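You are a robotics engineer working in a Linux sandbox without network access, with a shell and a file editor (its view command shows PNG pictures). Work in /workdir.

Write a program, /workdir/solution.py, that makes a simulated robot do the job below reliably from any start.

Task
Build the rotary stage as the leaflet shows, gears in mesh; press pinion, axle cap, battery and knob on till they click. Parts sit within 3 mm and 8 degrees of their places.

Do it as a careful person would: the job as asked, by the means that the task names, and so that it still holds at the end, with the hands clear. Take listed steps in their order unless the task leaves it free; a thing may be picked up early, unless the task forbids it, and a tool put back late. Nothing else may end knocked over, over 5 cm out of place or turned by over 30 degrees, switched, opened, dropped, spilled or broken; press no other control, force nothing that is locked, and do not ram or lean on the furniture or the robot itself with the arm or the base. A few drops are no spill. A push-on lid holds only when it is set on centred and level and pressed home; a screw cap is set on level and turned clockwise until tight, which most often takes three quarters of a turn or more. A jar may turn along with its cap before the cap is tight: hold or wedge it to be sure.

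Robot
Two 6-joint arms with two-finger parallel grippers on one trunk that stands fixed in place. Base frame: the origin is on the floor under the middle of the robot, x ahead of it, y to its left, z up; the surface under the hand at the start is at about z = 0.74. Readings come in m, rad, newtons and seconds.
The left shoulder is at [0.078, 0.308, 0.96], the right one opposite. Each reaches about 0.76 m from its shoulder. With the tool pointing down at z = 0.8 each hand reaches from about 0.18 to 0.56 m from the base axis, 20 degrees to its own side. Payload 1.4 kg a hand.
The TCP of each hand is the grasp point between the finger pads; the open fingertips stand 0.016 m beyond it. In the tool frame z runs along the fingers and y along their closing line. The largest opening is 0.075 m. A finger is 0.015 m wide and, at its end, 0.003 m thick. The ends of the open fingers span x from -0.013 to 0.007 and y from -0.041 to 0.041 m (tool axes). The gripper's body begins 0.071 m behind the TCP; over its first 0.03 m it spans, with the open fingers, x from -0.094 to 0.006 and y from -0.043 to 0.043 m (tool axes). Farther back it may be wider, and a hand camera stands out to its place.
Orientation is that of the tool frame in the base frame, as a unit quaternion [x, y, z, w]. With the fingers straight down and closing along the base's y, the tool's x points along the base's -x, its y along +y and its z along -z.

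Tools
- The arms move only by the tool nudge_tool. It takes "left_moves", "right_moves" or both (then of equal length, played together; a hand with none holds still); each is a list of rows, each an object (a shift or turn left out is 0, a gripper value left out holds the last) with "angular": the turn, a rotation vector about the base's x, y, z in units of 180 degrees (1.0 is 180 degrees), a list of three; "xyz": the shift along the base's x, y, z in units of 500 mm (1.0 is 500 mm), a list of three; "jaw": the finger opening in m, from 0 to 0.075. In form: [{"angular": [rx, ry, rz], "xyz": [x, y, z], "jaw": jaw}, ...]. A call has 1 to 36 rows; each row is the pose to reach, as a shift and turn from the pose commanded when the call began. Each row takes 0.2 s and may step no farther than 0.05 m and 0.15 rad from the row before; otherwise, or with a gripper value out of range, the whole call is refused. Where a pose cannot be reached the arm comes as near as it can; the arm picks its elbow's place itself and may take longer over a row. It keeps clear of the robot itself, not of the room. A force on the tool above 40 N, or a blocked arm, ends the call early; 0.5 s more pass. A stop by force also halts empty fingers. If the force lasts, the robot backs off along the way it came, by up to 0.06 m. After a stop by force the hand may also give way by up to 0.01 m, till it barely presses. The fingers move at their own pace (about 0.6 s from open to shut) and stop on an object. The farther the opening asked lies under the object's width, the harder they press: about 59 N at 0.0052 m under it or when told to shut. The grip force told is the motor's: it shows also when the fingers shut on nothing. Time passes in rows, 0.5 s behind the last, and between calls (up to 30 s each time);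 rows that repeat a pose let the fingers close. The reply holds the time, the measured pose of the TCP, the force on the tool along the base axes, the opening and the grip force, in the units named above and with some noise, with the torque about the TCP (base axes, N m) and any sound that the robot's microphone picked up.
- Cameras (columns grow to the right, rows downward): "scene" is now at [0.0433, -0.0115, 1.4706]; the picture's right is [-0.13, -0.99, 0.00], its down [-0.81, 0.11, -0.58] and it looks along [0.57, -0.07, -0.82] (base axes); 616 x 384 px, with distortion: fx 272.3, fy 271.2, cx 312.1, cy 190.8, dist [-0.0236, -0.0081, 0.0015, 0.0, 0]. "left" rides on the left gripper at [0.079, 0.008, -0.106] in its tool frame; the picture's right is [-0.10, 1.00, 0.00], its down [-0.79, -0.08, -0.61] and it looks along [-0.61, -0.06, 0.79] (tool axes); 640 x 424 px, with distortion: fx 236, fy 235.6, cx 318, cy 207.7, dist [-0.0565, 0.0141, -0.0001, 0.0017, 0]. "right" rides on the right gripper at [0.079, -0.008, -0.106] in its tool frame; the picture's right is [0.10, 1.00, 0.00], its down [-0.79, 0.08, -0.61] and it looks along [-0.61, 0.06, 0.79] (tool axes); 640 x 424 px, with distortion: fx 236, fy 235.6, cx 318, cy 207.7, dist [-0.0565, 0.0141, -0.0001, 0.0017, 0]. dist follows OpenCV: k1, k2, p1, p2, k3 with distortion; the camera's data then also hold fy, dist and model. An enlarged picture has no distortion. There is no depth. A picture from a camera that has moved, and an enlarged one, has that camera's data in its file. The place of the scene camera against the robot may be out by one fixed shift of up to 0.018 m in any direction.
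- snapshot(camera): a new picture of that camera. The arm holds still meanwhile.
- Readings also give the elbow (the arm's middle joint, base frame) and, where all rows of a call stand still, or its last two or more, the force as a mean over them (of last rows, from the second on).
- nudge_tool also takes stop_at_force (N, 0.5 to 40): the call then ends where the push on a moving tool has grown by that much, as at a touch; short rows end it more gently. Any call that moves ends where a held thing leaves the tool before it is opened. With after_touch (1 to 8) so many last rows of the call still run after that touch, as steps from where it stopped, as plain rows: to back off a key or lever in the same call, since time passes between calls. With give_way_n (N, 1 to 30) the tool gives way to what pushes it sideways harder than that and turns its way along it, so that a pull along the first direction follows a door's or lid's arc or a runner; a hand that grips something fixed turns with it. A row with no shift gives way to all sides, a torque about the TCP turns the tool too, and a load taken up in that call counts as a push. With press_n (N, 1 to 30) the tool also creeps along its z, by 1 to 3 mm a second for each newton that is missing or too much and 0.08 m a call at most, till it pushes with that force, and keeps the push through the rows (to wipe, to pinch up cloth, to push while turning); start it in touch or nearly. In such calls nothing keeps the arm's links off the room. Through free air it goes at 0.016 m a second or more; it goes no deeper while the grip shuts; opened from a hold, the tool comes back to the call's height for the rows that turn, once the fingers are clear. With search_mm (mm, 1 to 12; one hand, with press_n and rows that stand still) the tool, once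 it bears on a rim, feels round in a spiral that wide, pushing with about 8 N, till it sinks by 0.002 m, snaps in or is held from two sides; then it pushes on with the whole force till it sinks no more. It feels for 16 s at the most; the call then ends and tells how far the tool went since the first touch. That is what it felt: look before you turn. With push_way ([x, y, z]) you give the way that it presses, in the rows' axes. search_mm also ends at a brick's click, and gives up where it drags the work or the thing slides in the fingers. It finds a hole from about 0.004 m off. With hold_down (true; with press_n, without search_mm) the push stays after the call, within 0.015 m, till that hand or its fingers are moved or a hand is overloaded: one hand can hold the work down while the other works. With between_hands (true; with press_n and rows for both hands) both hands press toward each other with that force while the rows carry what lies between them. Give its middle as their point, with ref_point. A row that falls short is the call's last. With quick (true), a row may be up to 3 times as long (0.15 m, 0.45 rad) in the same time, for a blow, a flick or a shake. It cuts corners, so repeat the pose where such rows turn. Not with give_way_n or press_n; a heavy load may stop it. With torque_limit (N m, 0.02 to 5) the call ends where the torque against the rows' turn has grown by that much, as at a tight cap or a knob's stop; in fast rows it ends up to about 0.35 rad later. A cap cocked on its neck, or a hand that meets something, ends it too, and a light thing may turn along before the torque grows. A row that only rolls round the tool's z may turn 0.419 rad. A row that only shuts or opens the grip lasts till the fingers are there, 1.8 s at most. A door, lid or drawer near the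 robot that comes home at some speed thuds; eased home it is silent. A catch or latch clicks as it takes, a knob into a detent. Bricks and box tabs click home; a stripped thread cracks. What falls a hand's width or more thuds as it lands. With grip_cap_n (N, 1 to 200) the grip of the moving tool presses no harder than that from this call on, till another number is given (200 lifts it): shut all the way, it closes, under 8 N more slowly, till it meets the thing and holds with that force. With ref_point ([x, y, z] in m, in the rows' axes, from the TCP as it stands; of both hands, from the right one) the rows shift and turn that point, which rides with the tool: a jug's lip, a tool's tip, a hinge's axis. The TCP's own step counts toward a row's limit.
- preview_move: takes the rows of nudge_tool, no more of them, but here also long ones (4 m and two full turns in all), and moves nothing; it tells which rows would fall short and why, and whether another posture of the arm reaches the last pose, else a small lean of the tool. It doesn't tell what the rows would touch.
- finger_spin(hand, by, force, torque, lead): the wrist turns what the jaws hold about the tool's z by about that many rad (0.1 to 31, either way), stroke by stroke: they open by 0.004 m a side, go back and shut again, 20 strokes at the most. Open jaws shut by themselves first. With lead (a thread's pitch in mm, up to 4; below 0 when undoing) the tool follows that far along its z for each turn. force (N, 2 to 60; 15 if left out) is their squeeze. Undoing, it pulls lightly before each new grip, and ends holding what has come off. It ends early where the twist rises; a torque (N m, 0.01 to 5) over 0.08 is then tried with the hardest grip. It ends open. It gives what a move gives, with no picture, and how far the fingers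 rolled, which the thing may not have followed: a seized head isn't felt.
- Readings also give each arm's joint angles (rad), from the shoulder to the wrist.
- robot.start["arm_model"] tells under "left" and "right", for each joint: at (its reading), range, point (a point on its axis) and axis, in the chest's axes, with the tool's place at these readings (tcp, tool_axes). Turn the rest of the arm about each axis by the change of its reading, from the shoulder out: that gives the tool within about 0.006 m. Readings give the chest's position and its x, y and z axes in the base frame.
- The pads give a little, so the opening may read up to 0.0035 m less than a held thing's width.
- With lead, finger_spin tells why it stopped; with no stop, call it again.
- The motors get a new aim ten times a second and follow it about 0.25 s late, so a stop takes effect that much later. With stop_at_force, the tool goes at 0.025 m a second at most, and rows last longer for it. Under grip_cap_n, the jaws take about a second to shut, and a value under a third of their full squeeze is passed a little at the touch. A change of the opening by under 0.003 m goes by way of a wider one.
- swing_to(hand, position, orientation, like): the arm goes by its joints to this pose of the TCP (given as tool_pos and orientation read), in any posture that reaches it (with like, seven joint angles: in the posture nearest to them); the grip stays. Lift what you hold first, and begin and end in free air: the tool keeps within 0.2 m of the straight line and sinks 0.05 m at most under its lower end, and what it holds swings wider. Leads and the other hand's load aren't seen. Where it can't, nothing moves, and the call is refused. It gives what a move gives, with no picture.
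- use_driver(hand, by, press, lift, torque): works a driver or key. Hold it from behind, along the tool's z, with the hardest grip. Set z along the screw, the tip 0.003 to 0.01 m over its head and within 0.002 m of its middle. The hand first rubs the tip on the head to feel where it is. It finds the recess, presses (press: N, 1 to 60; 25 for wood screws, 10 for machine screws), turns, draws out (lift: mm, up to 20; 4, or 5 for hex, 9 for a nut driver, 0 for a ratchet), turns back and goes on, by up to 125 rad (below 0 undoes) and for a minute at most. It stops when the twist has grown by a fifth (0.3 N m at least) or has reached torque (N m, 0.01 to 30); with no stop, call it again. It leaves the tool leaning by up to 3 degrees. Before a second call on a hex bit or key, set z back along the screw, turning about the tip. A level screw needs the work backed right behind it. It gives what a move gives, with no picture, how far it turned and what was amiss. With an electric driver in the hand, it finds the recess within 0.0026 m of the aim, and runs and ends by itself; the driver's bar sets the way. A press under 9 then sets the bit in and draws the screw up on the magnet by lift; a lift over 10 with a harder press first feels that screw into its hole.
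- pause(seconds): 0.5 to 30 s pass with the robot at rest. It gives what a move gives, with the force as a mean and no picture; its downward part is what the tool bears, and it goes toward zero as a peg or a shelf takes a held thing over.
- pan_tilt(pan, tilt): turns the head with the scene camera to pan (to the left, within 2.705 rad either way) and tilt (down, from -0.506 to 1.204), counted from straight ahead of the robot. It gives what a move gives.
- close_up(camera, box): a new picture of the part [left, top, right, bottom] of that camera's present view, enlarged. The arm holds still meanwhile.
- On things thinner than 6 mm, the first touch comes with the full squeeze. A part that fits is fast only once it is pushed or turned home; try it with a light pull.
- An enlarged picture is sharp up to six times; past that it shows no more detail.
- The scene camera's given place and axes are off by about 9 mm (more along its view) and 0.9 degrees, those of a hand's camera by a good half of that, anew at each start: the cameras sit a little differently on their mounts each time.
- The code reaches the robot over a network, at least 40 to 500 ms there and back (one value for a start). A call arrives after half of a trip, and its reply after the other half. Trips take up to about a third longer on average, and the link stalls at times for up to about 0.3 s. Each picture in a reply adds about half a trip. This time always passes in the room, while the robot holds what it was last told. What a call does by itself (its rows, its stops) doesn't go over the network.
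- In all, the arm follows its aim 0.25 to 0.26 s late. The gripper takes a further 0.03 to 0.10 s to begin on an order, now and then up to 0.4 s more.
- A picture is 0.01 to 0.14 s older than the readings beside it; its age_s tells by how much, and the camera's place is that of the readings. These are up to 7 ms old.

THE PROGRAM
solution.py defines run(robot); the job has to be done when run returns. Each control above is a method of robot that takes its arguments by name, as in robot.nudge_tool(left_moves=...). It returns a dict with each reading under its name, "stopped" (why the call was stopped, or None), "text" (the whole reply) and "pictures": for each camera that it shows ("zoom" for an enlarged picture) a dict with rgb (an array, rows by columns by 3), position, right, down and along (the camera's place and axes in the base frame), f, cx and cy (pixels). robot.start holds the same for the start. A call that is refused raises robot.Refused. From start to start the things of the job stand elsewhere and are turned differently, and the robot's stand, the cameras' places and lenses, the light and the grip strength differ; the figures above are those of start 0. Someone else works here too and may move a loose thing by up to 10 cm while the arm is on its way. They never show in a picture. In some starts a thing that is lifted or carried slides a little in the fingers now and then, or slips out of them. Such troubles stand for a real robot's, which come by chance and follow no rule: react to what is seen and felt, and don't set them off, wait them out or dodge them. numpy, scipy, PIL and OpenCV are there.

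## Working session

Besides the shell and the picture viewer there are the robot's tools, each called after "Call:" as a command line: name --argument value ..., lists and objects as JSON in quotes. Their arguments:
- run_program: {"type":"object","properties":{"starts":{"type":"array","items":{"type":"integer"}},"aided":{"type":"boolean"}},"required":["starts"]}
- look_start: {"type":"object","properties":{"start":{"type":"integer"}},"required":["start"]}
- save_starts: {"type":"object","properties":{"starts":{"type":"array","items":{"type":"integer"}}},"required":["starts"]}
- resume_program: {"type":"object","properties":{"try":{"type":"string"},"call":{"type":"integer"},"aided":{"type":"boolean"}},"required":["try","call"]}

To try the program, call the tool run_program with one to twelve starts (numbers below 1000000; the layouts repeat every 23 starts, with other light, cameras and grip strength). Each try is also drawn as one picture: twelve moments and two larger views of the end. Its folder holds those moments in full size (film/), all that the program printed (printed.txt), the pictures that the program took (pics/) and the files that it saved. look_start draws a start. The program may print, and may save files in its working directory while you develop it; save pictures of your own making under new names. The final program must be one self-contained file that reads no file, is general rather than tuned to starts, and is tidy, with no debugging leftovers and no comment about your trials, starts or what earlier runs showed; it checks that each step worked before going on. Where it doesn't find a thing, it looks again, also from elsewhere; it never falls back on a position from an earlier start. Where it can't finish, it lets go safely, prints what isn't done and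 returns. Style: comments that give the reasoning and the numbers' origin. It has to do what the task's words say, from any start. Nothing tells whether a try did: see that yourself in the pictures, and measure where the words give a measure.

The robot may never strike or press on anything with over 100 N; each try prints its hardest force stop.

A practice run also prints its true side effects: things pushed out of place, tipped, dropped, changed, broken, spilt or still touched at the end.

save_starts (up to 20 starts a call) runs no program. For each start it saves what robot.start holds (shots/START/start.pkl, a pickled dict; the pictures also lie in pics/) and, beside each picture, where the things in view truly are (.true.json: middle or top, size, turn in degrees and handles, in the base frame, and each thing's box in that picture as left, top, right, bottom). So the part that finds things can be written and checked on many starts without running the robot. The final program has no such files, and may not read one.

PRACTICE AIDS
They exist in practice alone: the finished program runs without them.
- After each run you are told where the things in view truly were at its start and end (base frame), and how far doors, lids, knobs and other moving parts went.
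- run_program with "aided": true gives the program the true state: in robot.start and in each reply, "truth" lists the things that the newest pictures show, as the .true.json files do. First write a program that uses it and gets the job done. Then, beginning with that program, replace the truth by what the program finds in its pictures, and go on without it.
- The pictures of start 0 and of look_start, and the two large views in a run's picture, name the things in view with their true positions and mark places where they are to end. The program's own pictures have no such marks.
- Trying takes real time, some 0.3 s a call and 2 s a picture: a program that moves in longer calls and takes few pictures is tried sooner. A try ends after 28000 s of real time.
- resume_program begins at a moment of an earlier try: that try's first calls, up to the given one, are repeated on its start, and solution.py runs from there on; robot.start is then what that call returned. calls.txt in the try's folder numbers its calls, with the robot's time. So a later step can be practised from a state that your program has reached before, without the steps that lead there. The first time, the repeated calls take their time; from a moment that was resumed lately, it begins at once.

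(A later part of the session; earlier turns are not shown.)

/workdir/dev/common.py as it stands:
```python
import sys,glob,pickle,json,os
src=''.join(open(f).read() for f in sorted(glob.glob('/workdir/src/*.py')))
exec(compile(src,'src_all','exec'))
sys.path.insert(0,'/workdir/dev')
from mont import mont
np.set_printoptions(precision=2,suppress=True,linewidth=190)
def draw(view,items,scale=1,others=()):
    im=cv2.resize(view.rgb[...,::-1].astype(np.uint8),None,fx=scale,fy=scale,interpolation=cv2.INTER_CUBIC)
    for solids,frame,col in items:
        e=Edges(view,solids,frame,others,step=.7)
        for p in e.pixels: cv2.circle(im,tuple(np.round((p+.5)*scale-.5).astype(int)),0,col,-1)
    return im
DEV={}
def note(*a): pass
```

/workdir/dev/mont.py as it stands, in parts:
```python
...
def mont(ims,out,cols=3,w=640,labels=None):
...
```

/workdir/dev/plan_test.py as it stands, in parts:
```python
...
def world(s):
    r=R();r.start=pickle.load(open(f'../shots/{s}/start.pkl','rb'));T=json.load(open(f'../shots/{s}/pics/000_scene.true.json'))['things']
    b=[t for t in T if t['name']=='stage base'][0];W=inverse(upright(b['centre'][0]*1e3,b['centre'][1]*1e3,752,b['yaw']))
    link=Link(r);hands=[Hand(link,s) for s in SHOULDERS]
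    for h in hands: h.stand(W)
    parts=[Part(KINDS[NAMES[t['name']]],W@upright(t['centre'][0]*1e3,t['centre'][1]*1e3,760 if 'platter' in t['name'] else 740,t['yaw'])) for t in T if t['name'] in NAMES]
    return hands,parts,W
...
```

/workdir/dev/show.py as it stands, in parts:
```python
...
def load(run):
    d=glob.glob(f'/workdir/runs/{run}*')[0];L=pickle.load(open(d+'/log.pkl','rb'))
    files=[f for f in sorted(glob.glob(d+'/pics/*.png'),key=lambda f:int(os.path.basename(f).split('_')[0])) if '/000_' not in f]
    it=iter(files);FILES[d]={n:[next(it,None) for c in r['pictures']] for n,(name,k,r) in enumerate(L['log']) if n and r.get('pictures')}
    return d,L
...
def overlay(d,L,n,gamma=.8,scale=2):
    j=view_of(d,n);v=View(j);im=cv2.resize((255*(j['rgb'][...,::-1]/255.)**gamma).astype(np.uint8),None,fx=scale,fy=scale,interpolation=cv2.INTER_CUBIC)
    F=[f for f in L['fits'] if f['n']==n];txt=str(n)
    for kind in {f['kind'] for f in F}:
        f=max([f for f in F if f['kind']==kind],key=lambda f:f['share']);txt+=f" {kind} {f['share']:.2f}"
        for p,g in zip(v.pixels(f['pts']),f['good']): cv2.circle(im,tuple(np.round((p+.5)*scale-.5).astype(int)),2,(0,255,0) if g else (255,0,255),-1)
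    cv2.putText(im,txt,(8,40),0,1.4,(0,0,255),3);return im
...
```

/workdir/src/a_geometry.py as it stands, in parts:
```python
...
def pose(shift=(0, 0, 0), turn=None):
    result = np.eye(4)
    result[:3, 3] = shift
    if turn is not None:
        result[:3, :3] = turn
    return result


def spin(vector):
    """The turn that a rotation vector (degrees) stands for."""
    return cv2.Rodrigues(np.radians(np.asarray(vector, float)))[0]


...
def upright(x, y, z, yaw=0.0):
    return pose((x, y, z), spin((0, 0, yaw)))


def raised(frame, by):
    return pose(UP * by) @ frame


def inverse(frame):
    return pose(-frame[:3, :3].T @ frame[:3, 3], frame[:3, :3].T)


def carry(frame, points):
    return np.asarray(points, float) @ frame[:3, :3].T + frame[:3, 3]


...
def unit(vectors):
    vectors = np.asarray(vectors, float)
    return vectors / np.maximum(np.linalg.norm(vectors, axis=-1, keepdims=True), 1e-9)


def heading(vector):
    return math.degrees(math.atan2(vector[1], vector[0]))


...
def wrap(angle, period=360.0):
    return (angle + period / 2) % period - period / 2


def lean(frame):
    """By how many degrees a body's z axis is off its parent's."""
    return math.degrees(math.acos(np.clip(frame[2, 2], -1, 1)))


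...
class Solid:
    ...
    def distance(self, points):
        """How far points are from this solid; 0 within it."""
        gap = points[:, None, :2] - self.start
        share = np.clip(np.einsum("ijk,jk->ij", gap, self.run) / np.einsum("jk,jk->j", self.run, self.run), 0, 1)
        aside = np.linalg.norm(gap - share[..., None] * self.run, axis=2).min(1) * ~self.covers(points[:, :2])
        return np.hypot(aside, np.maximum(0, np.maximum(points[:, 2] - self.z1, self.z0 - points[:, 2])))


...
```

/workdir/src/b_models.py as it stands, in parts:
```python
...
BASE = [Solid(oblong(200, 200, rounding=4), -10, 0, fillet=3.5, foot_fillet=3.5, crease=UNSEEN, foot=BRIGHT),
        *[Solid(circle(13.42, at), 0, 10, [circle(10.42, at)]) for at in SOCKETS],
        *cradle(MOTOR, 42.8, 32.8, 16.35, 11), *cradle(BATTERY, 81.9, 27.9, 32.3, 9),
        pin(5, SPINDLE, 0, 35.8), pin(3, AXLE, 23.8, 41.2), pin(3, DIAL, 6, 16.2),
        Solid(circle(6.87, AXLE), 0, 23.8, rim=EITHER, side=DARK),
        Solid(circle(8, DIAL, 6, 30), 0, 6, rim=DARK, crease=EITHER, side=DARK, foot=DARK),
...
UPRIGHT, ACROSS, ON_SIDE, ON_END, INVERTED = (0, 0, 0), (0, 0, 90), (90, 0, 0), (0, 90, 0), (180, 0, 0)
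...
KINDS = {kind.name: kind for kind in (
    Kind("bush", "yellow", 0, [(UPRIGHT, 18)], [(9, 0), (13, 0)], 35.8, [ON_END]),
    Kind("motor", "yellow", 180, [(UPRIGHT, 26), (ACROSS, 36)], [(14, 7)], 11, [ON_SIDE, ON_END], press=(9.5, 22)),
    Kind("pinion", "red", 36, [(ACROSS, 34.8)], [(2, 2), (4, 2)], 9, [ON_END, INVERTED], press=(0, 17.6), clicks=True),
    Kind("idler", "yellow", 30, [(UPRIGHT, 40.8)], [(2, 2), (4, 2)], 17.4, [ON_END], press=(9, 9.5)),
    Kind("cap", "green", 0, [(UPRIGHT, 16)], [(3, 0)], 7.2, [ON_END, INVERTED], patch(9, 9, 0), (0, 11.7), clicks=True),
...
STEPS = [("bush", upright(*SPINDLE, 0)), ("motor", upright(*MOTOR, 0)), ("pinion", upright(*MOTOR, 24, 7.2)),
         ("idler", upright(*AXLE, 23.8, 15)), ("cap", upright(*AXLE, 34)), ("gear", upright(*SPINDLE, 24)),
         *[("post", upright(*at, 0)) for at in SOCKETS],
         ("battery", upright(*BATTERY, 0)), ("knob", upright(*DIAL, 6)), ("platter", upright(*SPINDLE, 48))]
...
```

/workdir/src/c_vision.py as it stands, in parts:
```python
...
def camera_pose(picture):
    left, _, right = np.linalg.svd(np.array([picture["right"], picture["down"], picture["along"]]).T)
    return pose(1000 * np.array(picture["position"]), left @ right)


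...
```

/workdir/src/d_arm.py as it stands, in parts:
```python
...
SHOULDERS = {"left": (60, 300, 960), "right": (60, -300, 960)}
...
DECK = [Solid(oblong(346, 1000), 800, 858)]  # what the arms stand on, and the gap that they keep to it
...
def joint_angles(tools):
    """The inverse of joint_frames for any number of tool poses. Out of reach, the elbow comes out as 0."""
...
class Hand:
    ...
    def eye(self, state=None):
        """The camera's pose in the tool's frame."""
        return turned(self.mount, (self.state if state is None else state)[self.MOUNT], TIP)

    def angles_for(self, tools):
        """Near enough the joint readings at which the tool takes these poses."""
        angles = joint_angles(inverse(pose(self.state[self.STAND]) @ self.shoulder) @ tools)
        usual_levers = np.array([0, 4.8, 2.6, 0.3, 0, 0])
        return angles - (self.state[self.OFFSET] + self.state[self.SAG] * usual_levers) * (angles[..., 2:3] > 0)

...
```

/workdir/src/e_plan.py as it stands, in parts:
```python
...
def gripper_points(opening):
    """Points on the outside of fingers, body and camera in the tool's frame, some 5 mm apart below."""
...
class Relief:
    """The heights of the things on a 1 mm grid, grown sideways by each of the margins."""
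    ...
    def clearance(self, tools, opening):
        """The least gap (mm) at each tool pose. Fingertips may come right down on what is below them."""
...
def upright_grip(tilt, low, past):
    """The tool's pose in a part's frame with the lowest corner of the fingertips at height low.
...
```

Call:
run_program --starts '[46,48,58,67]' --aided true

```text
start 46: the program ran to its end; ended at 179 s after 116 calls; force stops 0; side effects: none; picture: runs/013_start46/film.png
truly, at the start (base frame, m): roller post middle [0.63, 0.14, 0.764], turned -64.0 degrees; roller post middle [0.622, 0.21, 0.764], turned -38.0 degrees; roller post middle [0.418, 0.05, 0.764], turned 88.0 degrees; brass bush middle [0.471, 0.072, 0.752], turned -160.0 degrees; gear motor middle [0.645, -0.221, 0.756], turned 33.0 degrees; yellow idler gear middle [0.42, -0.473, 0.745], turned -40.0 degrees; blue drive gear middle [0.373, -0.362, 0.752], turned -147.0 degrees; stage platter middle [0.718, 0.006, 0.759], turned -111.0 degrees; red pinion middle [0.352, -0.252, 0.749], turned -120.0 degrees; axle cap middle [0.274, -0.094, 0.746], turned -44.0 degrees; stage battery middle [0.255, -0.32, 0.752], turned -20.0 degrees; speed knob middle [0.233, -0.182, 0.748], turned -50.0 degrees; stage base middle [0.469, -0.122, 0.767], turned -135.0 degrees
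truly, at the end (base frame, m): roller post middle [0.63, 0.14, 0.764], turned -64.0 degrees; roller post middle [0.622, 0.21, 0.764], turned -38.0 degrees; roller post middle [0.418, 0.05, 0.764], turned 88.0 degrees; brass bush middle [0.471, 0.072, 0.752], turned -160.0 degrees; gear motor middle [0.645, -0.221, 0.756], turned 33.0 degrees; yellow idler gear middle [0.42, -0.473, 0.745], turned -40.0 degrees; blue drive gear middle [0.373, -0.362, 0.752], turned -147.0 degrees; stage platter middle [0.706, 0.011, 0.759], turned -105.0 degrees; red pinion middle [0.352, -0.252, 0.749], turned -120.0 degrees; axle cap middle [0.274, -0.094, 0.746], turned -44.0 degrees; stage battery middle [0.255, -0.32, 0.752], turned -20.0 degrees; speed knob middle [0.233, -0.182, 0.748], turned -50.0 degrees; gelatin box middle [0.016, -0.716, 0.755], turned -127.0 degrees; bouillon box middle [-0.058, -0.642, 0.756], turned -141.0 degrees; beech test block middle [-0.129, -0.571, 0.757], turned -130.0 degrees

start 48: the program ran to its end; ended at 190 s after 108 calls; force stops 0; side effects: none; picture: runs/013_start48/film.png
truly, at the start (base frame, m): roller post middle [0.284, 0.302, 0.764], turned -124.0 degrees; roller post middle [0.477, 0.398, 0.764], turned -80.0 degrees; roller post middle [0.382, 0.182, 0.764], turned 64.0 degrees; brass bush middle [0.369, 0.294, 0.752], turned 89.0 degrees; gear motor middle [0.322, 0.073, 0.756], turned 1.0 degrees; yellow idler gear middle [0.64, -0.387, 0.745], turned -28.0 degrees; blue drive gear middle [0.553, -0.188, 0.752], turned 53.0 degrees; stage platter middle [0.523, 0.222, 0.759], turned -98.0 degrees; red pinion middle [0.38, -0.212, 0.749], turned 106.0 degrees; axle cap middle [0.337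, -0.078, 0.746], turned -145.0 degrees; stage battery middle [0.69, -0.292, 0.752], turned 109.0 degrees; speed knob middle [0.468, -0.225, 0.748], turned 99.0 degrees; stage base middle [0.468, -0.005, 0.767], turned -90.0 degrees; platter rest middle [0.523, 0.222, 0.75], turned -108.0 degrees
truly, at the end (base frame, m): roller post middle [0.284, 0.302, 0.764], turned -124.0 degrees; roller post middle [0.477, 0.398, 0.764], turned -80.0 degrees; roller post middle [0.382, 0.182, 0.764], turned 64.0 degrees; brass bush middle [0.369, 0.294, 0.752], turned 89.0 degrees; gear motor middle [0.322, 0.073, 0.756], turned 1.0 degrees; yellow idler gear middle [0.64, -0.387, 0.745], turned -28.0 degrees; blue drive gear middle [0.553, -0.188, 0.752], turned 53.0 degrees; stage platter middle [0.523, 0.222, 0.759], turned -98.0 degrees; red pinion middle [0.38, -0.212, 0.749], turned 106.0 degrees; axle cap middle [0.337, -0.078, 0.746], turned -145.0 degrees; stage battery middle [0.583, -0.299, 0.752], turned 107.0 degrees; speed knob middle [0.468, -0.225, 0.748], turned 99.0 degrees; beech test block middle [0.363, -0.745, 0.757], turned -85.0 degrees; bouillon box middle [0.463, -0.745, 0.756], turned -96.0 degrees

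start 58: the program ran to its end; ended at 140 s after 74 calls; force stops 0; side effects: none; picture: runs/013_start58/film.png
truly, at the start (base frame, m): roller post middle [0.313, 0.013, 0.764], turned -169.0 degrees; roller post middle [0.259, 0.094, 0.764], turned 124.0 degrees; roller post middle [0.341, -0.024, 0.764], turned 58.0 degrees; brass bush middle [0.491, 0.22, 0.752], turned 81.0 degrees; gear motor middle [0.604, -0.089, 0.756], turned -99.0 degrees; yellow idler gear middle [0.713, -0.204, 0.745], turned 106.0 degrees; blue drive gear middle [0.714, -0.007, 0.752], turned 10.0 degrees; stage platter middle [0.346, 0.259, 0.759], turned -36.0 degrees; red pinion middle [0.51, -0.173, 0.749], turned 17.0 degrees; axle cap middle [0.402, -0.101, 0.746], turned 24.0 degrees; stage battery middle [0.575, -0.273, 0.752], turned -22.0 degrees; speed knob middle [0.542, -0.12, 0.748], turned 83.0 degrees; platter rest middle [0.346, 0.259, 0.75], turned -46.0 degrees; stage base middle [0.476, 0.045, 0.767], turned -45.0 degrees
truly, at the end (base frame, m): roller post middle [0.313, 0.013, 0.764], turned -169.0 degrees; roller post middle [0.259, 0.094, 0.764], turned 124.0 degrees; roller post middle [0.341, -0.024, 0.764], turned 58.0 degrees; brass bush middle [0.491, 0.22, 0.752], turned 81.0 degrees; gear motor middle [0.604, -0.089, 0.756], turned -99.0 degrees; yellow idler gear middle [0.713, -0.204, 0.745], turned 106.0 degrees; blue drive gear middle [0.678, 0.029, 0.752], turned -3.0 degrees; stage platter middle [0.346, 0.259, 0.759], turned -36.0 degrees; red pinion middle [0.51, -0.173, 0.749], turned 17.0 degrees; axle cap middle [0.402, -0.101, 0.746], turned 24.0 degrees; stage battery middle [0.575, -0.273, 0.752],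 turned -22.0 degrees; speed knob middle [0.542, -0.12, 0.748], turned 83.0 degrees; platter rest middle [0.346, 0.259, 0.75], turned -46.0 degrees

start 67: the program ran to its end; ended at 258 s after 152 calls; force stops 1, the hardest at 40 N; side effects: none; picture: runs/013_start67/film.png
truly, at the start (base frame, m): roller post middle [0.533, 0.381, 0.764], turned 15.0 degrees; roller post middle [0.394, 0.217, 0.764], turned 124.0 degrees; roller post middle [0.444, -0.142, 0.764], turned 112.0 degrees; brass bush middle [0.477, 0.278, 0.752], turned -80.0 degrees; gear motor middle [0.53, -0.299, 0.756], turned -13.0 degrees; yellow idler gear middle [0.474, -0.211, 0.745], turned 86.0 degrees; blue drive gear middle [0.752, -0.172, 0.752], turned 12.0 degrees; stage platter middle [0.628, 0.235, 0.759], turned -75.0 degrees; red pinion middle [0.716, -0.01, 0.749], turned 112.0 degrees; axle cap middle [0.405, -0.221, 0.746], turned 156.0 degrees; stage battery middle [0.593, -0.365, 0.752], turned -95.0 degrees; speed knob middle [0.427, 0.133, 0.748], turned -130.0 degrees; platter rest middle [0.628, 0.235, 0.75], turned -85.0 degrees; stage base middle [0.568, -0.005, 0.767], turned -90.0 degrees; beech test block middle [0.463, -0.745, 0.757], turned -85.0 degrees
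truly, at the end (base frame, m): roller post middle [0.533, 0.381, 0.764], turned 15.0 degrees; roller post middle [0.394, 0.217, 0.764], turned 124.0 degrees; roller post middle [0.444, -0.142, 0.764], turned 112.0 degrees; brass bush middle [0.477, 0.278, 0.752], turned -80.0 degrees; gear motor middle [0.53, -0.299, 0.756], turned -13.0 degrees; yellow idler gear middle [0.474, -0.211, 0.745], turned 86.0 degrees; blue drive gear middle [0.752, -0.172, 0.752], turned 12.0 degrees; stage platter middle [0.628, 0.235, 0.759], turned -75.0 degrees; red pinion middle [0.69, -0.085, 0.749], turned 117.0 degrees; axle cap middle [0.405, -0.221, 0.746], turned 156.0 degrees; stage battery middle [0.595, -0.381, 0.752], turned -95.0 degrees; speed knob middle [0.427, 0.133, 0.748], turned -130.0 degrees; beech test block middle [0.463, -0.745, 0.757], turned -85.0 degrees
```

```bash
cd /workdir; for s in 46 48 58 67; do echo == $s; awk 'NR>13' runs/013_start$s/notes.txt | grep -v "taught\|!! nudge_tool $" | cut -c1-190; done; cat shots/2/pics/000_scene.true.json | python3 -c "
import json,sys
for t in json.load(sys.stdin)['things']:
    if 'rest' in t['name']: print(t)"
```

```text
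== 46
[8] platter left tilt 54 width 0 cost 8.1 goal [ 15.1 -37.   -0. ] lean 0 angles [ -27.3   82.6   27.9   15.6    3.3 -102.6]
[18]   locate platter 0.10 moved [  7.1 -31.   -6.2] yaw 24.3 lean 0
[18] TROUBLE the left camera doesn't show the platter where it was 
[25] platter right tilt 54 width 0 cost 12.3 goal [ 13.9 -37.5  -0. ] lean 0 angles [ 29.   88.2  16.3  21.6  -3.2 102.6]
[35]   locate platter 0.92 moved [-1.8 -8.4  6.4] yaw 24.3 lean 1
[37]   locate platter 0.91 moved [ 0.5 -0.4 -0. ] yaw 24.3 lean 1
[39]   locate platter 0.91 moved [-0.2  0.2  0.2] yaw 24.2 lean 1
[39]   miss [ 1.  -0.8 -0.6] push 0.9
[48]   touched [-3.7 -2.8  4.8] [-7.   3.5 -2. ]
[49]   dragged [6.  1.2 5.8] [-14.8  14.1  -4.4]
[58] platter right tilt 54 width 0 cost 7.8 goal [ 14.2 -37.4  -0. ] lean 0 angles [  21.5   77.    38.     9.1    2.7 -104. ]
[61]   locate platter 0.93 moved [-1.5 -4.6  6.3] yaw 26.5 lean 1
[63]   locate platter 0.92 moved [-0.1 -2.  -0. ] yaw 26.7 lean 2
[65]   locate platter 0.90 moved [-0.2 -0.4  1.5] yaw 26.8 lean 2
[65]   miss [-0.6 -0.7  3.6] push -2.3
[67]   locate platter 0.92 moved [-0.1  1.1  0.2] yaw 26.7 lean 2
[67]   miss [ 1.1 -0.2 -0.2] push -2.7
[76]   touched [-5.3 -2.6  5.2] [-5.1  0.8 -2.3]
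[77]   dragged [ 0.8 -1.9  6.1] [-14.4   8.8  -4.7]
[87] platter right tilt 54 width 0 cost 7.6 goal [ 14.3 -37.4  -0. ] lean 0 angles [ 30.   76.7  38.6   8.8  -4.1 101.1]
[90]   locate platter 0.95 moved [-0.5 -5.8  6.3] yaw 27.2 lean 1
[92]   locate platter 0.89 moved [ 0.3 -0.6  0. ] yaw 27.2 lean 1
[94]   locate platter 0.90 moved [-0.8 -1.8  1.4] yaw 27.4 lean 2
[94]   miss [-0.7 -2.3  2.5] push -0.6
[96]   locate platter 0.91 moved [-0.5 -0.6  0.1] yaw 27.4 lean 2
[96]   miss [-0.3 -0.7  0. ] push -2.6
[106]   touched [-4.9 -2.2  4.9] [-6.6  3.  -3.2]
[107]   dragged [-1.  -3.3  8.2] [-13.2  12.   -6.3]
== 48
[8] battery right tilt 35 width 0 cost 5.6 goal [   0.3 -120.    -0. ] lean 0 angles [ -5.1  64.1  47.5  33.5   2.6 -86.3]
[18]   locate battery 0.96 moved [ 3.9 -3.  -2.2] yaw 18.5 lean 2
[20]   locate battery 0.79 moved [ 0.7 -1.4  3.1] yaw 18.7 lean 1
[22]   locate battery 0.82 moved [0.1 0.1 1.3] yaw 18.6 lean 1
[22]   miss [-0.7  0.3  4.7] push -2.4
[24]   locate battery 0.78 moved [ 0.3 -0.2  0.1] yaw 18.6 lean 1
[24]   miss [-0.   0.3 -1. ] push -1.1
[32]   touched [-5.6  1.7  5.1] [-0.3  5.2 -3.5]
[34]   dragged [6.  0.7 3.7] [  1.6  34.5 -33.1]
[41]   survey battery [287.6 209.1 -12. ] yaw 15 lean 0
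[41] battery right tilt 35 width 0 cost 5.4 goal [   0.4 -120.    -0. ] lean 0 angles [ -4.   60.6  56.3  28.4   3.2 -86.8]
[44]   locate battery 0.63 moved [ 2.4 -4.   1.4] yaw 15.1 lean 3
[46]   locate battery 0.74 moved [ 2.5  1.  -1.4] yaw 14.5 lean 1
[48]   locate battery 0.73 moved [-0.4  0.2  0.2] yaw 14.6 lean 1
[48]   miss [-0.2 -0.1  0.1] push 1.1
[55]   touched [-4.2  0.4  4.8] [-0.9  4.6 -5.8]
[57]   dragged [6.8 0.6 4.6] [  0.8  34.1 -32.1]
[65]   survey battery [294.2 185.9 -13.3] yaw 16 lean 0
[65] battery right tilt 35 width 0 cost 5.2 goal [ -0.6 -80.   -0. ] lean 0 angles [ -8.9  63.9  49.3  36.8  19.3 -61.7]
[68]   locate battery 0.71 moved [ 5.3 -1.2 -3.6] yaw 14.3 lean 3
[70]   locate battery 0.88 moved [-1.5  0.7  0.3] yaw 14.5 lean 3
[72]   locate battery 0.87 moved [ 1.1 -0.2  0.3] yaw 14.4 lean 3
[72]   miss [-0.8 -0.5  0.8] push 1.5
[75]   touched [-6.   1.1  5.3] [-0.8  3.1  1.4]
[76]   dragged [4.7 0.5 6.3] [-1.6 25.9 -2.3]
[85]   survey battery [291.  115.  -13.3] yaw 16 lean 0
[85] battery right tilt 27 width 21 cost 0.8 goal [-28. -74.   0.] lean 0 angles [  4.6  67.   35.5  71.9 -25.5 -77. ]
[87]   locate battery 0.62 moved [ 4.6 -4.   2.4] yaw 15.8 lean 0
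[89]   locate battery 0.62 moved [ 3.4  0.8 -2.1] yaw 15.5 lean 2
[91]   locate battery 0.59 moved [-1.2 -0.1  0.4] yaw 15.7 lean 2
[91]   miss [-0.4  1.1 -0.3] push 1.9
[92]   gripped 20.2 54.8
[95]   load 0.76 slid [ 1.4 -0.6 -3.9] turn [ 0.7 -1.2  0.4]
== 58
[8] gear left tilt 48 width 0 cost 6.6 goal [-79.7   7.2  -0. ] lean 0 angles [-20.3  71.7  45.2  15.1  -3.2 102.1]
[19]   locate gear 0.97 moved [2.  1.5 2.8] yaw -5.5 lean 0
[21]   locate gear 0.96 moved [-0.2  2.   0. ] yaw -5.3 lean 0
[23]   locate gear 0.97 moved [ 0.1 -0.3  0.2] yaw -5.4 lean 0
[23]   miss [0.1 1.5 0.2] push 2.3
[29]   touched [-5.5  0.6  4.1] [ 4.4  2.3 -1.4]
[30]   dragged [ 1.4 -1.3  5.9] [22.6  7.  -8.9]
[41]   survey gear [150.2 132.4 -12.4] yaw -3 lean 0
[41] gear left tilt 50 width 32 cost 3.3 goal [ 0.  0. 24.] lean 0 angles [-18.6  78.1  25.7  31.4 -22.6 -19.6]
[44]   locate gear 0.97 moved [ 3.5 -1.   6. ] yaw -3.0 lean 0
[46]   locate gear 0.98 moved [ 1.1 -1.8  0.1] yaw -3.2 lean 0
[48]   locate gear 0.94 moved [ 0.2 -0.  -0.5] yaw -3.2 lean 0
[48]   miss [-1.4  1.  -2.8] push 0.7
[50]   locate gear 0.87 moved [ 0.3 -0.4  0.9] yaw -3.1 lean 0
[50]   miss [-0.1 -0.7  3.4] push -0.5
[52]   locate gear 0.88 moved [0.2 0.4 0.4] yaw -3.1 lean 0
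[52]   miss [ 0.8 -0.1  2.4] push -0.7
[53]   gripped 30.7 56.8
[56]   load 0.93 slid [1.2 0.  0.3] turn [-0.1 -0.7  0.5]
== 67
[8] pinion right tilt 54 width 0 cost 15.5 goal [ 77.1 -21.3  -0. ] lean 0 angles [  27.1   84.9   21.1   23.3  -21.8 -106.9]
[19]   locate pinion 0.97 moved [ 0.6 -2.5  1.7] yaw -6.8 lean 1
[21]   locate pinion 0.93 moved [ 0.8 -0.7  0.1] yaw -6.9 lean 1
[23]   locate pinion 0.94 moved [-0.5  0.   0.4] yaw -6.9 lean 1
[23]   miss [-0.9  0.   1.6] push -0.1
[30]   touched [-4.3 -1.6  4.2] [-2.4  6.2 -3.2]
[31]   dragged [-0.7  3.   5.9] [-12.3  19.6  -7.3]
[42]   survey pinion [ 79.9 123.7 -12.1] yaw -2 lean 0
[42] pinion right tilt 42 width 34.8 cost 9.8 goal [62.5 -2.2 24. ] lean 0 angles [17.4 79.9 18.3 38.4 10.4 15. ]
[45]   locate pinion 0.82 moved [-4.6 10.8 10.9] yaw -1.7 lean 2
[46]    !! nudge_tool stopped in row 3 (right hand): the force on the tool passed its limit at 40 N (the readings are from after the stop); the commanded pose is now the measured one
[47]   locate pinion 0.25 moved [ 0.2 -3.1 -5.2] yaw -1.8 lean 0
[47] TROUBLE the right camera doesn't show the pinion where it was stopped in row 3 (right hand): the force on the tool passed its limit at 40 N (the readings are from after the stop); the c
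[54] pinion right tilt 42 width 34.8 cost 11.8 goal [62.5 -2.2 24. ] lean 0 angles [17.5 79.9 18.3 38.4 10.4 15. ]
[57]   locate pinion 0.83 moved [-3.   5.1  3.3] yaw -1.6 lean 0
[59]   locate pinion 0.82 moved [-0.5  2.2 -0.8] yaw -1.6 lean 1
[59] TROUBLE the right arm doesn't reach that far 
[66] pinion right tilt 42 width 34.8 cost 13.7 goal [62.5 -2.2 24. ] lean 0 angles [17.5 79.9 18.4 38.4 10.4 14.9]
[69]   locate pinion 0.89 moved [-1.6  1.6  1.5] yaw -1.6 lean 0
[71]   locate pinion 0.00 moved [0. 0. 0.] yaw -1.6 lean 0
[71] TROUBLE the right camera doesn't show the pinion where it was 
[78] battery right tilt 35 width 0 cost 4.9 goal [ -3.8 -39.8  -0. ] lean 0 angles [-6.5 45.2 79.4 17.7 -0.1  3.2]
[80]   locate battery 1.19 moved [3.1 4.4 1.1] yaw -5.0 lean 1
[82]   locate battery 1.19 moved [ 0.3 -0.3  0.1] yaw -5.0 lean 1
[84]   locate battery 1.18 moved [ 0.1 -0.2 -0. ] yaw -4.8 lean 1
[84]   miss [0.4 1.  1.8] push 0.6
[87]   touched [-2.7  0.6  5.5] [1.  3.  0.4]
[88]   dragged [ 2.6 -0.5 -2.3] [  1.4   2.3 -13.7]
[96] battery right tilt 35 width 0 cost 4.9 goal [ -3.8 -39.8  -0. ] lean 0 angles [-6.5 46.3 77.3 18.8 -0.1  3.2]
[98]   locate battery 1.19 moved [2.3 4.6 0.9] yaw -4.9 lean 1
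[100]   locate battery 1.18 moved [ 1.1 -0.9  0.1] yaw -4.9 lean 1
[102]   locate battery 1.18 moved [-0.1  0.6  0.4] yaw -4.8 lean 1
[102]   miss [0.8 1.1 1.6] push 0.1
[104]   touched [-0.3 -0.1  4.4] [1.  0.9 0.4]
[105]   dragged [ 3.5 -0.7 -2.1] [  1.4   2.3 -12.6]
[113] battery right tilt 35 width 0 cost 4.9 goal [ -3.8 -39.8  -0. ] lean 0 angles [-6.5 47.3 75.5 19.6 -0.1  3.2]
[115]   locate battery 1.19 moved [2.1 4.4 1. ] yaw -4.9 lean 1
[117]   locate battery 1.19 moved [ 0.9 -0.4  0.1] yaw -4.8 lean 1
[119]   locate battery 1.18 moved [-0.2 -0.1  1.3] yaw -4.8 lean 1
[119]   miss [0.2 1.1 3.4] push -2.3
[121]   locate battery 1.19 moved [ 0.3  0.3 -0.2] yaw -4.7 lean 1
[121]   miss [ 0.3 -0.4 -0.1] push -1.6
[125]   touched [-1.   0.5  4.7] [ 1.1 -1.1 -0.2]
[126]   dragged [ 0.9  0.6 -0.4] [  1.3  -2.7 -17.4]
[134] battery right tilt 35 width 0 cost 5.1 goal [ 20.1 -56.5  -0. ] lean 0 angles [-6.5 48.6 73.  20.8 -0.1  3.2]
[136]   locate battery 1.19 moved [2.9 4.1 1. ] yaw -4.9 lean 1
[138]   locate battery 1.19 moved [-0.1 -0.3  0.1] yaw -4.8 lean 1
[140]   locate battery 1.19 moved [0.2 0.2 0.4] yaw -4.7 lean 1
[140]   miss [0.1 1.3 1.9] push 0.4
[143]   touched [-2.3 -0.6  5.2] [-0.4  3.1  0.3]
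[144]   dragged [2.1 2.  8.5] [-4.1 24.7 -0.6]
[152]   survey battery [377.   28.8 -12.5] yaw -5 lean 0
{'name': 'platter rest', 'centre': [0.523, 0.222, 0.75], 'size': [0.09, 0.09, 0.02], 'yaw': -108.0, 'tilt': 0, 'foot_top_z': [0.74, 0.76], 'box': [246, 201, 274, 210]}
```

```bash
cd /workdir/dev; cat > t13.py <<'EOF'
from show import *
d,L=load('013_start67')
for n in range(43,72):
    name,k,r=L['log'][n]
    if name=='nudge_tool' and 'right_moves' in k: print(n,len(k['right_moves']),np.degrees(r['right_joint angles']).round(0),r['right_ft_force'],np.array(r['right_tool_pos'])*1e3)
ims=[overlay(d,L,n) for n in (45,47,59,71)]
d,L=load('013_start46');ims+=[overlay(d,L,n) for n in (18,35)]
mont(ims,'/workdir/pics/m.png',3,520)
rows=[]
for run in glob.glob('../runs/01[023]*'):
    d,L=load(os.path.basename(run))
    for name,k,r in L['log']:
        for s in ('left','right'):
            if name=='nudge_tool' and s+'_moves' in k and abs(r[s+'_ft_force'][2])<60: rows.append((np.degrees(r[s+'_joint angles'][3]),np.linalg.norm(r[s+'_ft_force'][:2]),abs(r[s+'_ft_force'][2])))
R=np.array(rows)
for a,b in ((0,6),(6,10),(10,15),(15,20),(20,30),(30,45),(45,70),(70,160)):
    m=(R[:,0]>=a)&(R[:,0]<b)
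    if m.any(): print(a,b,m.sum(),np.percentile(R[m,1],[50,90,100]),np.percentile(R[m,2],[50,75]))
EOF
python3 t13.py
```

```text
43 20 [  7.  65.   0.  36.  40.  82. -14.] [8.1, 1.3, -1.3] [ 681.4 -205.5  870.8]
44 5 [ 18.  78.   0.  26.  32.  80. -15.] [-5.6, -1.9, 0.1] [686.2 -80.9 806.5]
46 3 [ 17.  82.   0.  24.  34.  79. -15.] [7.2, 2.1, -1.4] [678.5 -82.9 781.3]
48 20 [-44.  16.   0.  83.  63.  89.  -7.] [2.9, -2.5, 1.0] [ 329.7 -563.7  995.4]
49 6 [-58.   2.   0.  97.  68.  91.  -5.] [2.2, -1.6, 1.4] [ 210.9 -552.1 1001.8]
55 20 [  7.  65.   0.  34.  41.  81. -13.] [-9.2, -1.9, -0.5] [ 684.1 -205.7  876.9]
56 5 [ 18.  78.   0.  28.  32.  80. -14.] [0.4, 0.6, -0.8] [683.9 -83.9 804.4]
58 3 [ 17.  81.   0.  25.  29.  79. -15.] [-7.6, -2.7, 1.2] [694.7 -79.6 793.9]
60 20 [-45.  17.   0.  83.  62.  88.  -8.] [-1.2, 0.3, -1.7] [ 328.1 -570.1  989.2]
61 6 [-59.   3.   0.  96.  68.  90.  -6.] [1.7, -1.7, 1.5] [ 207.7 -554.4  998.4]
67 20 [  7.  63.   0.  39.  38.  81. -13.] [-8.7, -0.7, -0.5] [ 679.7 -207.   871.4]
68 5 [ 18.  74.   0.  34.  29.  80. -14.] [-7.4, -2.8, 1.4] [681.7 -84.  809.6]
70 3 [ 17.  82.   0.  22.  28.  79. -15.] [-5.3, -2.2, 10.0] [705.7 -75.9 806.2]
15 20 19 [ 2.2   5.41 25.98] [0.8 1. ]
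20 30 28 [5.17 7.33 8.07] [0.8  1.42]
30 45 155 [ 4.98  8.35 10.07] [0.7 1.3]
45 70 1369 [ 3.14  6.66 10.93] [1.1 1.9]
70 160 1412 [ 1.57  4.1  15.32] [1.3 1.9]
```

View /workdir/pics/m.png

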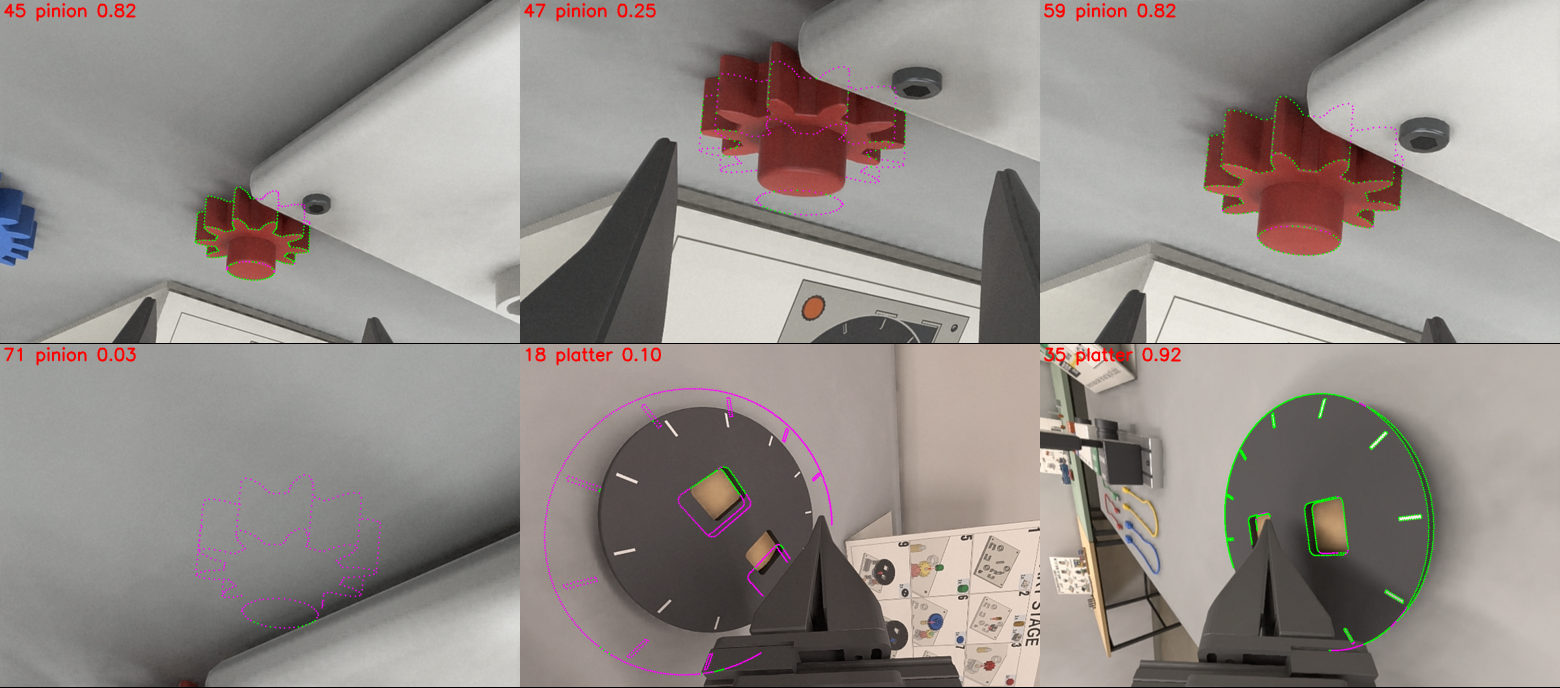

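```bash
cd /workdir/dev; cat > t14.py <<'EOF'
from plan_test import *
for s in (10,0):
  hands,parts,W=world(s);p=[q for q in parts if q.kind.name=='platter'][0]
  R=Relief([(BASE,np.eye(4)),(DECK,W)]+[(KINDS[n].solids,f) for n,f in STEPS[:-1]])
  for h in hands:
    v=(p.frame-h.shoulder)[:3,3]*(1,1,0);r=np.linalg.norm(v);off=wrap(heading(p.frame[:3,0])-heading(v)-90,180)
    print(s,h.side,'r',round(r),'yaw off',round(off),'at',p.frame[:3,3],'shoulder',h.shoulder[:3,3])
    if r>790: continue
    for tilt in (50,53,56,59):
      row=[]
      for hold in ((.5,7),(2.5,-1),(3.5,-6)):
        g=min((upright(0,0,0,y)@pose(turn=spin(ACROSS))@upright_grip(tilt,*hold) for y in (0,180)),key=lambda g:-(p.frame@g)[:3,2]@v)
        for d in range(0,100,2):
            t=pose(-unit(v)*d)@p.frame@g
            if h.angles_for(t)[2]>15: break
        row.append(f"{hold}: shift {d} gap {R.clearance(t[None],48)[0]:.1f} e35 {h.angles_for(raised(t,35))[2]:.0f}")
      print('  ',tilt,*row,sep=' | ')
EOF
python3 t14.py
```

```text
10 left r 744 yaw off -14 at [-253.85   45.96    8.  ] shoulder [  40.31 -637.1   208.  ]
   | 50 | (0.5, 7): shift 58 gap 9.0 e35 15 | (2.5, -1): shift 50 gap 9.0 e35 13 | (3.5, -6): shift 46 gap 9.0 e35 13
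   | 53 | (0.5, 7): shift 48 gap 9.0 e35 15 | (2.5, -1): shift 40 gap 9.0 e35 14 | (3.5, -6): shift 36 gap 9.0 e35 15
   | 56 | (0.5, 7): shift 40 gap 3.5 e35 18 | (2.5, -1): shift 32 gap 5.5 e35 17 | (3.5, -6): shift 26 gap 6.5 e35 15
   | 59 | (0.5, 7): shift 32 gap -5.1 e35 19 | (2.5, -1): shift 24 gap -3.1 e35 19 | (3.5, -6): shift 18 gap -2.1 e35 17
10 right r 764 yaw off -61 at [-253.85   45.96    8.  ] shoulder [ 464.57 -212.84  208.  ]
   | 50 | (0.5, 7): shift 98 gap 9.0 e35 0 | (2.5, -1): shift 98 gap 9.0 e35 0 | (3.5, -6): shift 98 gap 9.0 e35 0
   | 53 | (0.5, 7): shift 98 gap 9.0 e35 0 | (2.5, -1): shift 98 gap 9.0 e35 0 | (3.5, -6): shift 98 gap 9.0 e35 0
   | 56 | (0.5, 7): shift 98 gap 3.5 e35 0 | (2.5, -1): shift 98 gap 5.5 e35 0 | (3.5, -6): shift 98 gap 6.5 e35 0
   | 59 | (0.5, 7): shift 98 gap -5.1 e35 0 | (2.5, -1): shift 98 gap -3.1 e35 0 | (3.5, -6): shift 98 gap -2.1 e35 0
0 left r 721 yaw off 3 at [-266.58   85.56    8.  ] shoulder [  -9.19 -587.61  208.  ]
   | 50 | (0.5, 7): shift 30 gap 9.0 e35 15 | (2.5, -1): shift 22 gap 9.0 e35 13 | (3.5, -6): shift 18 gap 9.0 e35 14
   | 53 | (0.5, 7): shift 20 gap 9.0 e35 15 | (2.5, -1): shift 12 gap 9.0 e35 14 | (3.5, -6): shift 8 gap 9.0 e35 15
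   | 56 | (0.5, 7): shift 12 gap 3.5 e35 18 | (2.5, -1): shift 4 gap 5.5 e35 18 | (3.5, -6): shift 0 gap 6.5 e35 19
   | 59 | (0.5, 7): shift 4 gap -5.1 e35 19 | (2.5, -1): shift 0 gap -3.1 e35 24 | (3.5, -6): shift 0 gap -2.1 e35 29
0 right r 726 yaw off -46 at [-266.58   85.56    8.  ] shoulder [ 415.07 -163.34  208.  ]
   | 50 | (0.5, 7): shift 84 gap 8.3 e35 11 | (2.5, -1): shift 82 gap 9.0 e35 14 | (3.5, -6): shift 78 gap 9.0 e35 11
   | 53 | (0.5, 7): shift 78 gap 6.0 e35 14 | (2.5, -1): shift 74 gap 9.0 e35 14 | (3.5, -6): shift 72 gap 9.0 e35 15
   | 56 | (0.5, 7): shift 70 gap 3.5 e35 14 | (2.5, -1): shift 66 gap 5.5 e35 14 | (3.5, -6): shift 64 gap 6.5 e35 15
   | 59 | (0.5, 7): shift 64 gap -5.1 e35 16 | (2.5, -1): shift 60 gap -3.1 e35 16 | (3.5, -6): shift 56 gap -2.1 e35 14
```

View /workdir/shots/10/pics/000_scene.png

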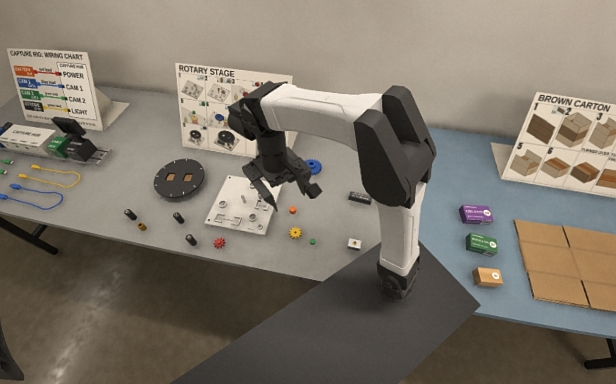

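```bash
cd /workdir/dev; cat > t15.py <<'EOF'
from show import *
d,L=load('013_start67')
r0=pickle.load(open('../shots/21/start.pkl','rb'))
mount=inverse(pose(1000*np.array(r0['right_tool_pos']),Rotation.from_quat(r0['right_orientation']).as_matrix()))@camera_pose(r0['pictures']['right'])
G=gripper_points(48)
for n in (45,47,57,59,69,71):
    tool=L['cams'][n]@inverse(mount);P=carry(tool,G)
    D=np.array([s.distance(P) for s in BASE]);i,j=np.unravel_index(D.argmin(),D.shape)
    print(n,'tool',tool[:3,3],'tilt',round(180-lean(tool)),'nearest',round(D.min(),1),'solid',i,BASE[i].middle,BASE[i].z1,'local',G[j],'world',P[j])
for f in L['fits']:
    if f['n'] in (45,57,59,69) and f['share']>.8: print(f['n'],(L['cams'][f['n']]@f['frame'])[:3,3])
EOF
python3 t15.py | uniq -w 12; grep -n "^4[4-8]\|^70" ../runs/013_start67/calls.txt | cut -c1-300
```

```text
45 tool [ 82.48 115.88  47.74] tilt 42 nearest 34.1 solid 0 [0. 0.] 0 local [ 4.  26.6 15.8] world [ 56.25 107.09  33.32]
47 tool [ 84.62 109.03  24.91] tilt 39 nearest 10.7 solid 0 [0. 0.] 0 local [ 4.  26.6 15.8] world [58.57 99.32 10.75]
57 tool [ 86.04 113.46  45.61] tilt 41 nearest 31.4 solid 0 [0. 0.] 0 local [ 4.  26.6 15.8] world [ 59.84 104.79  31.07]
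59 tool [ 81.25 124.73  35.67] tilt 44 nearest 26.8 solid 0 [0. 0.] 0 local [ 4.  26.6 15.8] world [ 54.91 116.35  21.21]
69 tool [ 85.56 111.78  50.67] tilt 42 nearest 36.2 solid 0 [0. 0.] 0 local [ 4.  26.6 15.8] world [ 59.35 103.32  36.02]
71 tool [ 76.77 137.43  47.61] tilt 47 nearest 44.8 solid 0 [0. 0.] 0 local [ 4.  26.6 15.8] world [ 50.08 129.91  33.31]
45 [ 75.33 134.65  -1.21]
45 [ 75.35 134.62  -1.19]
45 [ 75.33 134.64  -1.2 ]
57 [ 76.9  128.82  -8.77]
57 [ 76.89 128.83  -8.78]
57 [ 76.91 128.81  -8.77]
59 [ 76.43 131.    -9.62]
69 [ 78.32 125.33 -10.57]
69 [ 78.31 125.35 -10.58]
69 [ 78.32 125.34 -10.57]
44:44 80.2 s nudge_tool
45:45 80.3 s close_up
46:46 81.7 s nudge_tool
47:47 81.8 s close_up
48:48 86.6 s nudge_tool
70:70 128.9 s nudge_tool
```

```bash
cd /workdir/dev; cat > t16.py <<'EOF'
from show import *
np.set_printoptions(precision=1)
d,L=load(sys.argv[1]);s=sys.argv[2]
def rd(r): return pose(1000*np.array(r[s+'_tool_pos']),Rotation.from_quat(r[s+'_orientation']).as_matrix())
last=None
for n,(name,k,r) in enumerate(L['log']):
    if str(n) in sys.argv[3:]:
        print(n,'from',last[:3,3],joint_angles(pose(np.negative(SHOULDERS[s]))@last))
        for row in k[s+'_moves'][-5:]:
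            g=pose(last[:3,3]+500*np.array(row['xyz']),spin(180*np.array(row['angular']))@last[:3,:3]);print('    row',g[:3,3],joint_angles(pose(np.negative(SHOULDERS[s]))@g))
        print('   got',rd(r)[:3,3],np.degrees(r[s+'_joint angles']),r[s+'_ft_force'],r[s+'_wrist_torque'],'t',r['t'],{a:b for a,b in r.items() if not a.startswith(('left_','right_','chest','head','truth','pict','t'))})
    if s+'_tool_pos' in r: last=rd(r)
EOF
python3 t16.py 013_start67 right 44 46 56 58 68 70 | cut -c1-330
```

```text
44 from [ 681.4 -205.5  870.8] [ 7.3 64.7 22.7 53.6  8.5 13.9]
    row [ 687.  -165.   860.1] [10.8 69.2 17.  53.5  9.1 14.4]
    row [ 685.5 -123.4  849.1] [14.3 71.3 16.1 51.   9.7 14.7]
    row [684.  -81.7 838.1] [17.7 76.6  8.6 51.7 10.3 15.1]
    row [686.1 -81.  806.8] [17.7 78.  13.  46.  10.3 15.1]
    row [686.1 -81.  806.8] [17.7 78.  13.  46.  10.3 15.1]
   got [686.2 -80.9 806.5] [ 17.6  78.3   0.   26.1  32.5  79.5 -14.8] [-5.6, -1.9, 0.1] [0.03, 0.04, -0.04] t 80.2 {'stopped': None, "right joints allow a turn about the tool's z of": [0.175, -1.745]}
46 from [686.2 -80.9 806.5] [17.6 77.9 13.3 45.7 10.5 14.7]
    row [688.4 -81.9 807.3] [17.5 78.6 11.8 46.2 10.4 14.9]
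    row [690.4 -81.2 795.3] [17.5 81.3  8.9 46.3 10.4 14.9]
    row [690.4 -81.2 795.3] [17.5 81.3  8.9 46.3 10.4 14.9]
   got [678.5 -82.9 781.3] [ 17.4  81.6   0.   23.9  34.4  78.6 -15.2] [7.2, 2.1, -1.4] [0.01, 0.07, 0.04] t 81.7 {'stopped': 'stopped in row 3 (right hand): the force on the tool passed its limit at 40 N (the readings are from after the stop); the commanded pose is now the measured one', "right joints allow a turn about the too
56 from [ 684.1 -205.7  876.9] [ 7.3 65.4 20.2 54.9  8.4 12.9]
    row [ 689.7 -166.   865.6] [10.6 70.  14.3 54.8  8.9 13.4]
    row [ 688.5 -125.1  854.1] [14.1 72.  13.8 52.   9.4 13.8]
    row [687.3 -84.2 842.6] [17.4 77.9  5.3 53.2 10.  14.3]
    row [689.4 -83.4 812.1] [17.4 78.3 11.3 46.7 10.  14.3]
    row [689.4 -83.4 812.1] [17.4 78.3 11.3 46.7 10.  14.3]
   got [683.9 -83.9 804.4] [ 17.6  77.6   0.   27.6  32.5  80.1 -14.5] [0.4, 0.6, -0.8] [-0.02, 0.07, -0.01] t 103.5 {'stopped': None, "right joints allow a turn about the tool's z of": [2.269, -1.745], 'stops so far': '1, the hardest at 40 N'}
58 from [683.9 -83.9 804.4] [17.6 77.9 13.2 46.6  9.9 14.4]
    row [688.4 -81.5 799.7] [17.5 78.9 12.8 44.9 10.5 15.1]
    row [690.4 -80.7 787.8] [17.5 81.8  9.8 45.1 10.5 15. ]
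    row [690.4 -80.7 787.8] [17.5 81.8  9.8 45.1 10.5 15. ]
   got [694.7 -79.6 793.9] [ 17.5  80.7   0.   25.1  29.3  79.4 -15.1] [-7.6, -2.7, 1.2] [-0.01, -0.04, 0.01] t 105.1 {'stopped': None, "right joints allow a turn about the tool's z of": [0.175, -1.745], 'stops so far': '1, the hardest at 40 N'}
68 from [ 679.7 -207.   871.4] [ 7.1 63.3 25.5 52.   8.7 13.2]
    row [ 685.4 -166.8  860.5] [10.6 67.2 20.9 51.2  9.2 13.7]
    row [ 684.2 -125.3  849.4] [14.1 69.2 20.4 48.4  9.6 14. ]
    row [683.  -83.8 838.3] [17.5 73.3 15.5 47.7 10.1 14.4]
    row [685.1 -83.1 808. ] [17.5 75.4 18.1 43.  10.1 14.4]
    row [685.1 -83.1 808. ] [17.5 75.4 18.1 43.  10.1 14.4]
   got [681.7 -84.  809.6] [ 17.7  74.1   0.   33.8  29.   80.4 -14.5] [-7.4, -2.8, 1.4] [-0.03, 0.03, -0.02] t 127.3 {'stopped': None, "right joints allow a turn about the tool's z of": [2.269, -1.745], 'stops so far': '1, the hardest at 40 N'}
70 from [681.7 -84.  809.6] [17.7 73.9 20.6 42.4  9.6 14.6]
    row [688.7 -81.5 797.9] [17.5 79.3 12.5 44.8 10.5 15. ]
    row [688.8 -81.5 785.9] [17.5 79.9 14.  42.7 10.5 15. ]
    row [688.8 -81.5 785.9] [17.5 79.9 14.  42.7 10.5 15. ]
   got [705.7 -75.9 806.2] [ 17.5  81.6   0.   22.4  27.9  79.3 -14.9] [-5.3, -2.2, 10.0] [0.27, 0.13, 0.0] t 128.9 {'stopped': None, "right joints allow a turn about the tool's z of": [0.175, -1.745], 'stops so far': '1, the hardest at 40 N'}
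```

```bash
cd /workdir; cat > solution.py <<'EOF'
import numpy as np
def show(r): print(r['t'],r['right_tool_pos'],np.degrees(r['right_joint angles']).round(1),r['right_ft_force'],r['right_wrist_torque'])
def run(robot):
    show(robot.start)
    robot.snapshot(camera='right')
    for k in range(3): show(robot.pause(seconds=0.5))
    robot.snapshot(camera='right')
    robot.close_up(camera='scene',box=[200,60,440,210])
EOF
```

```text
(no output)
```

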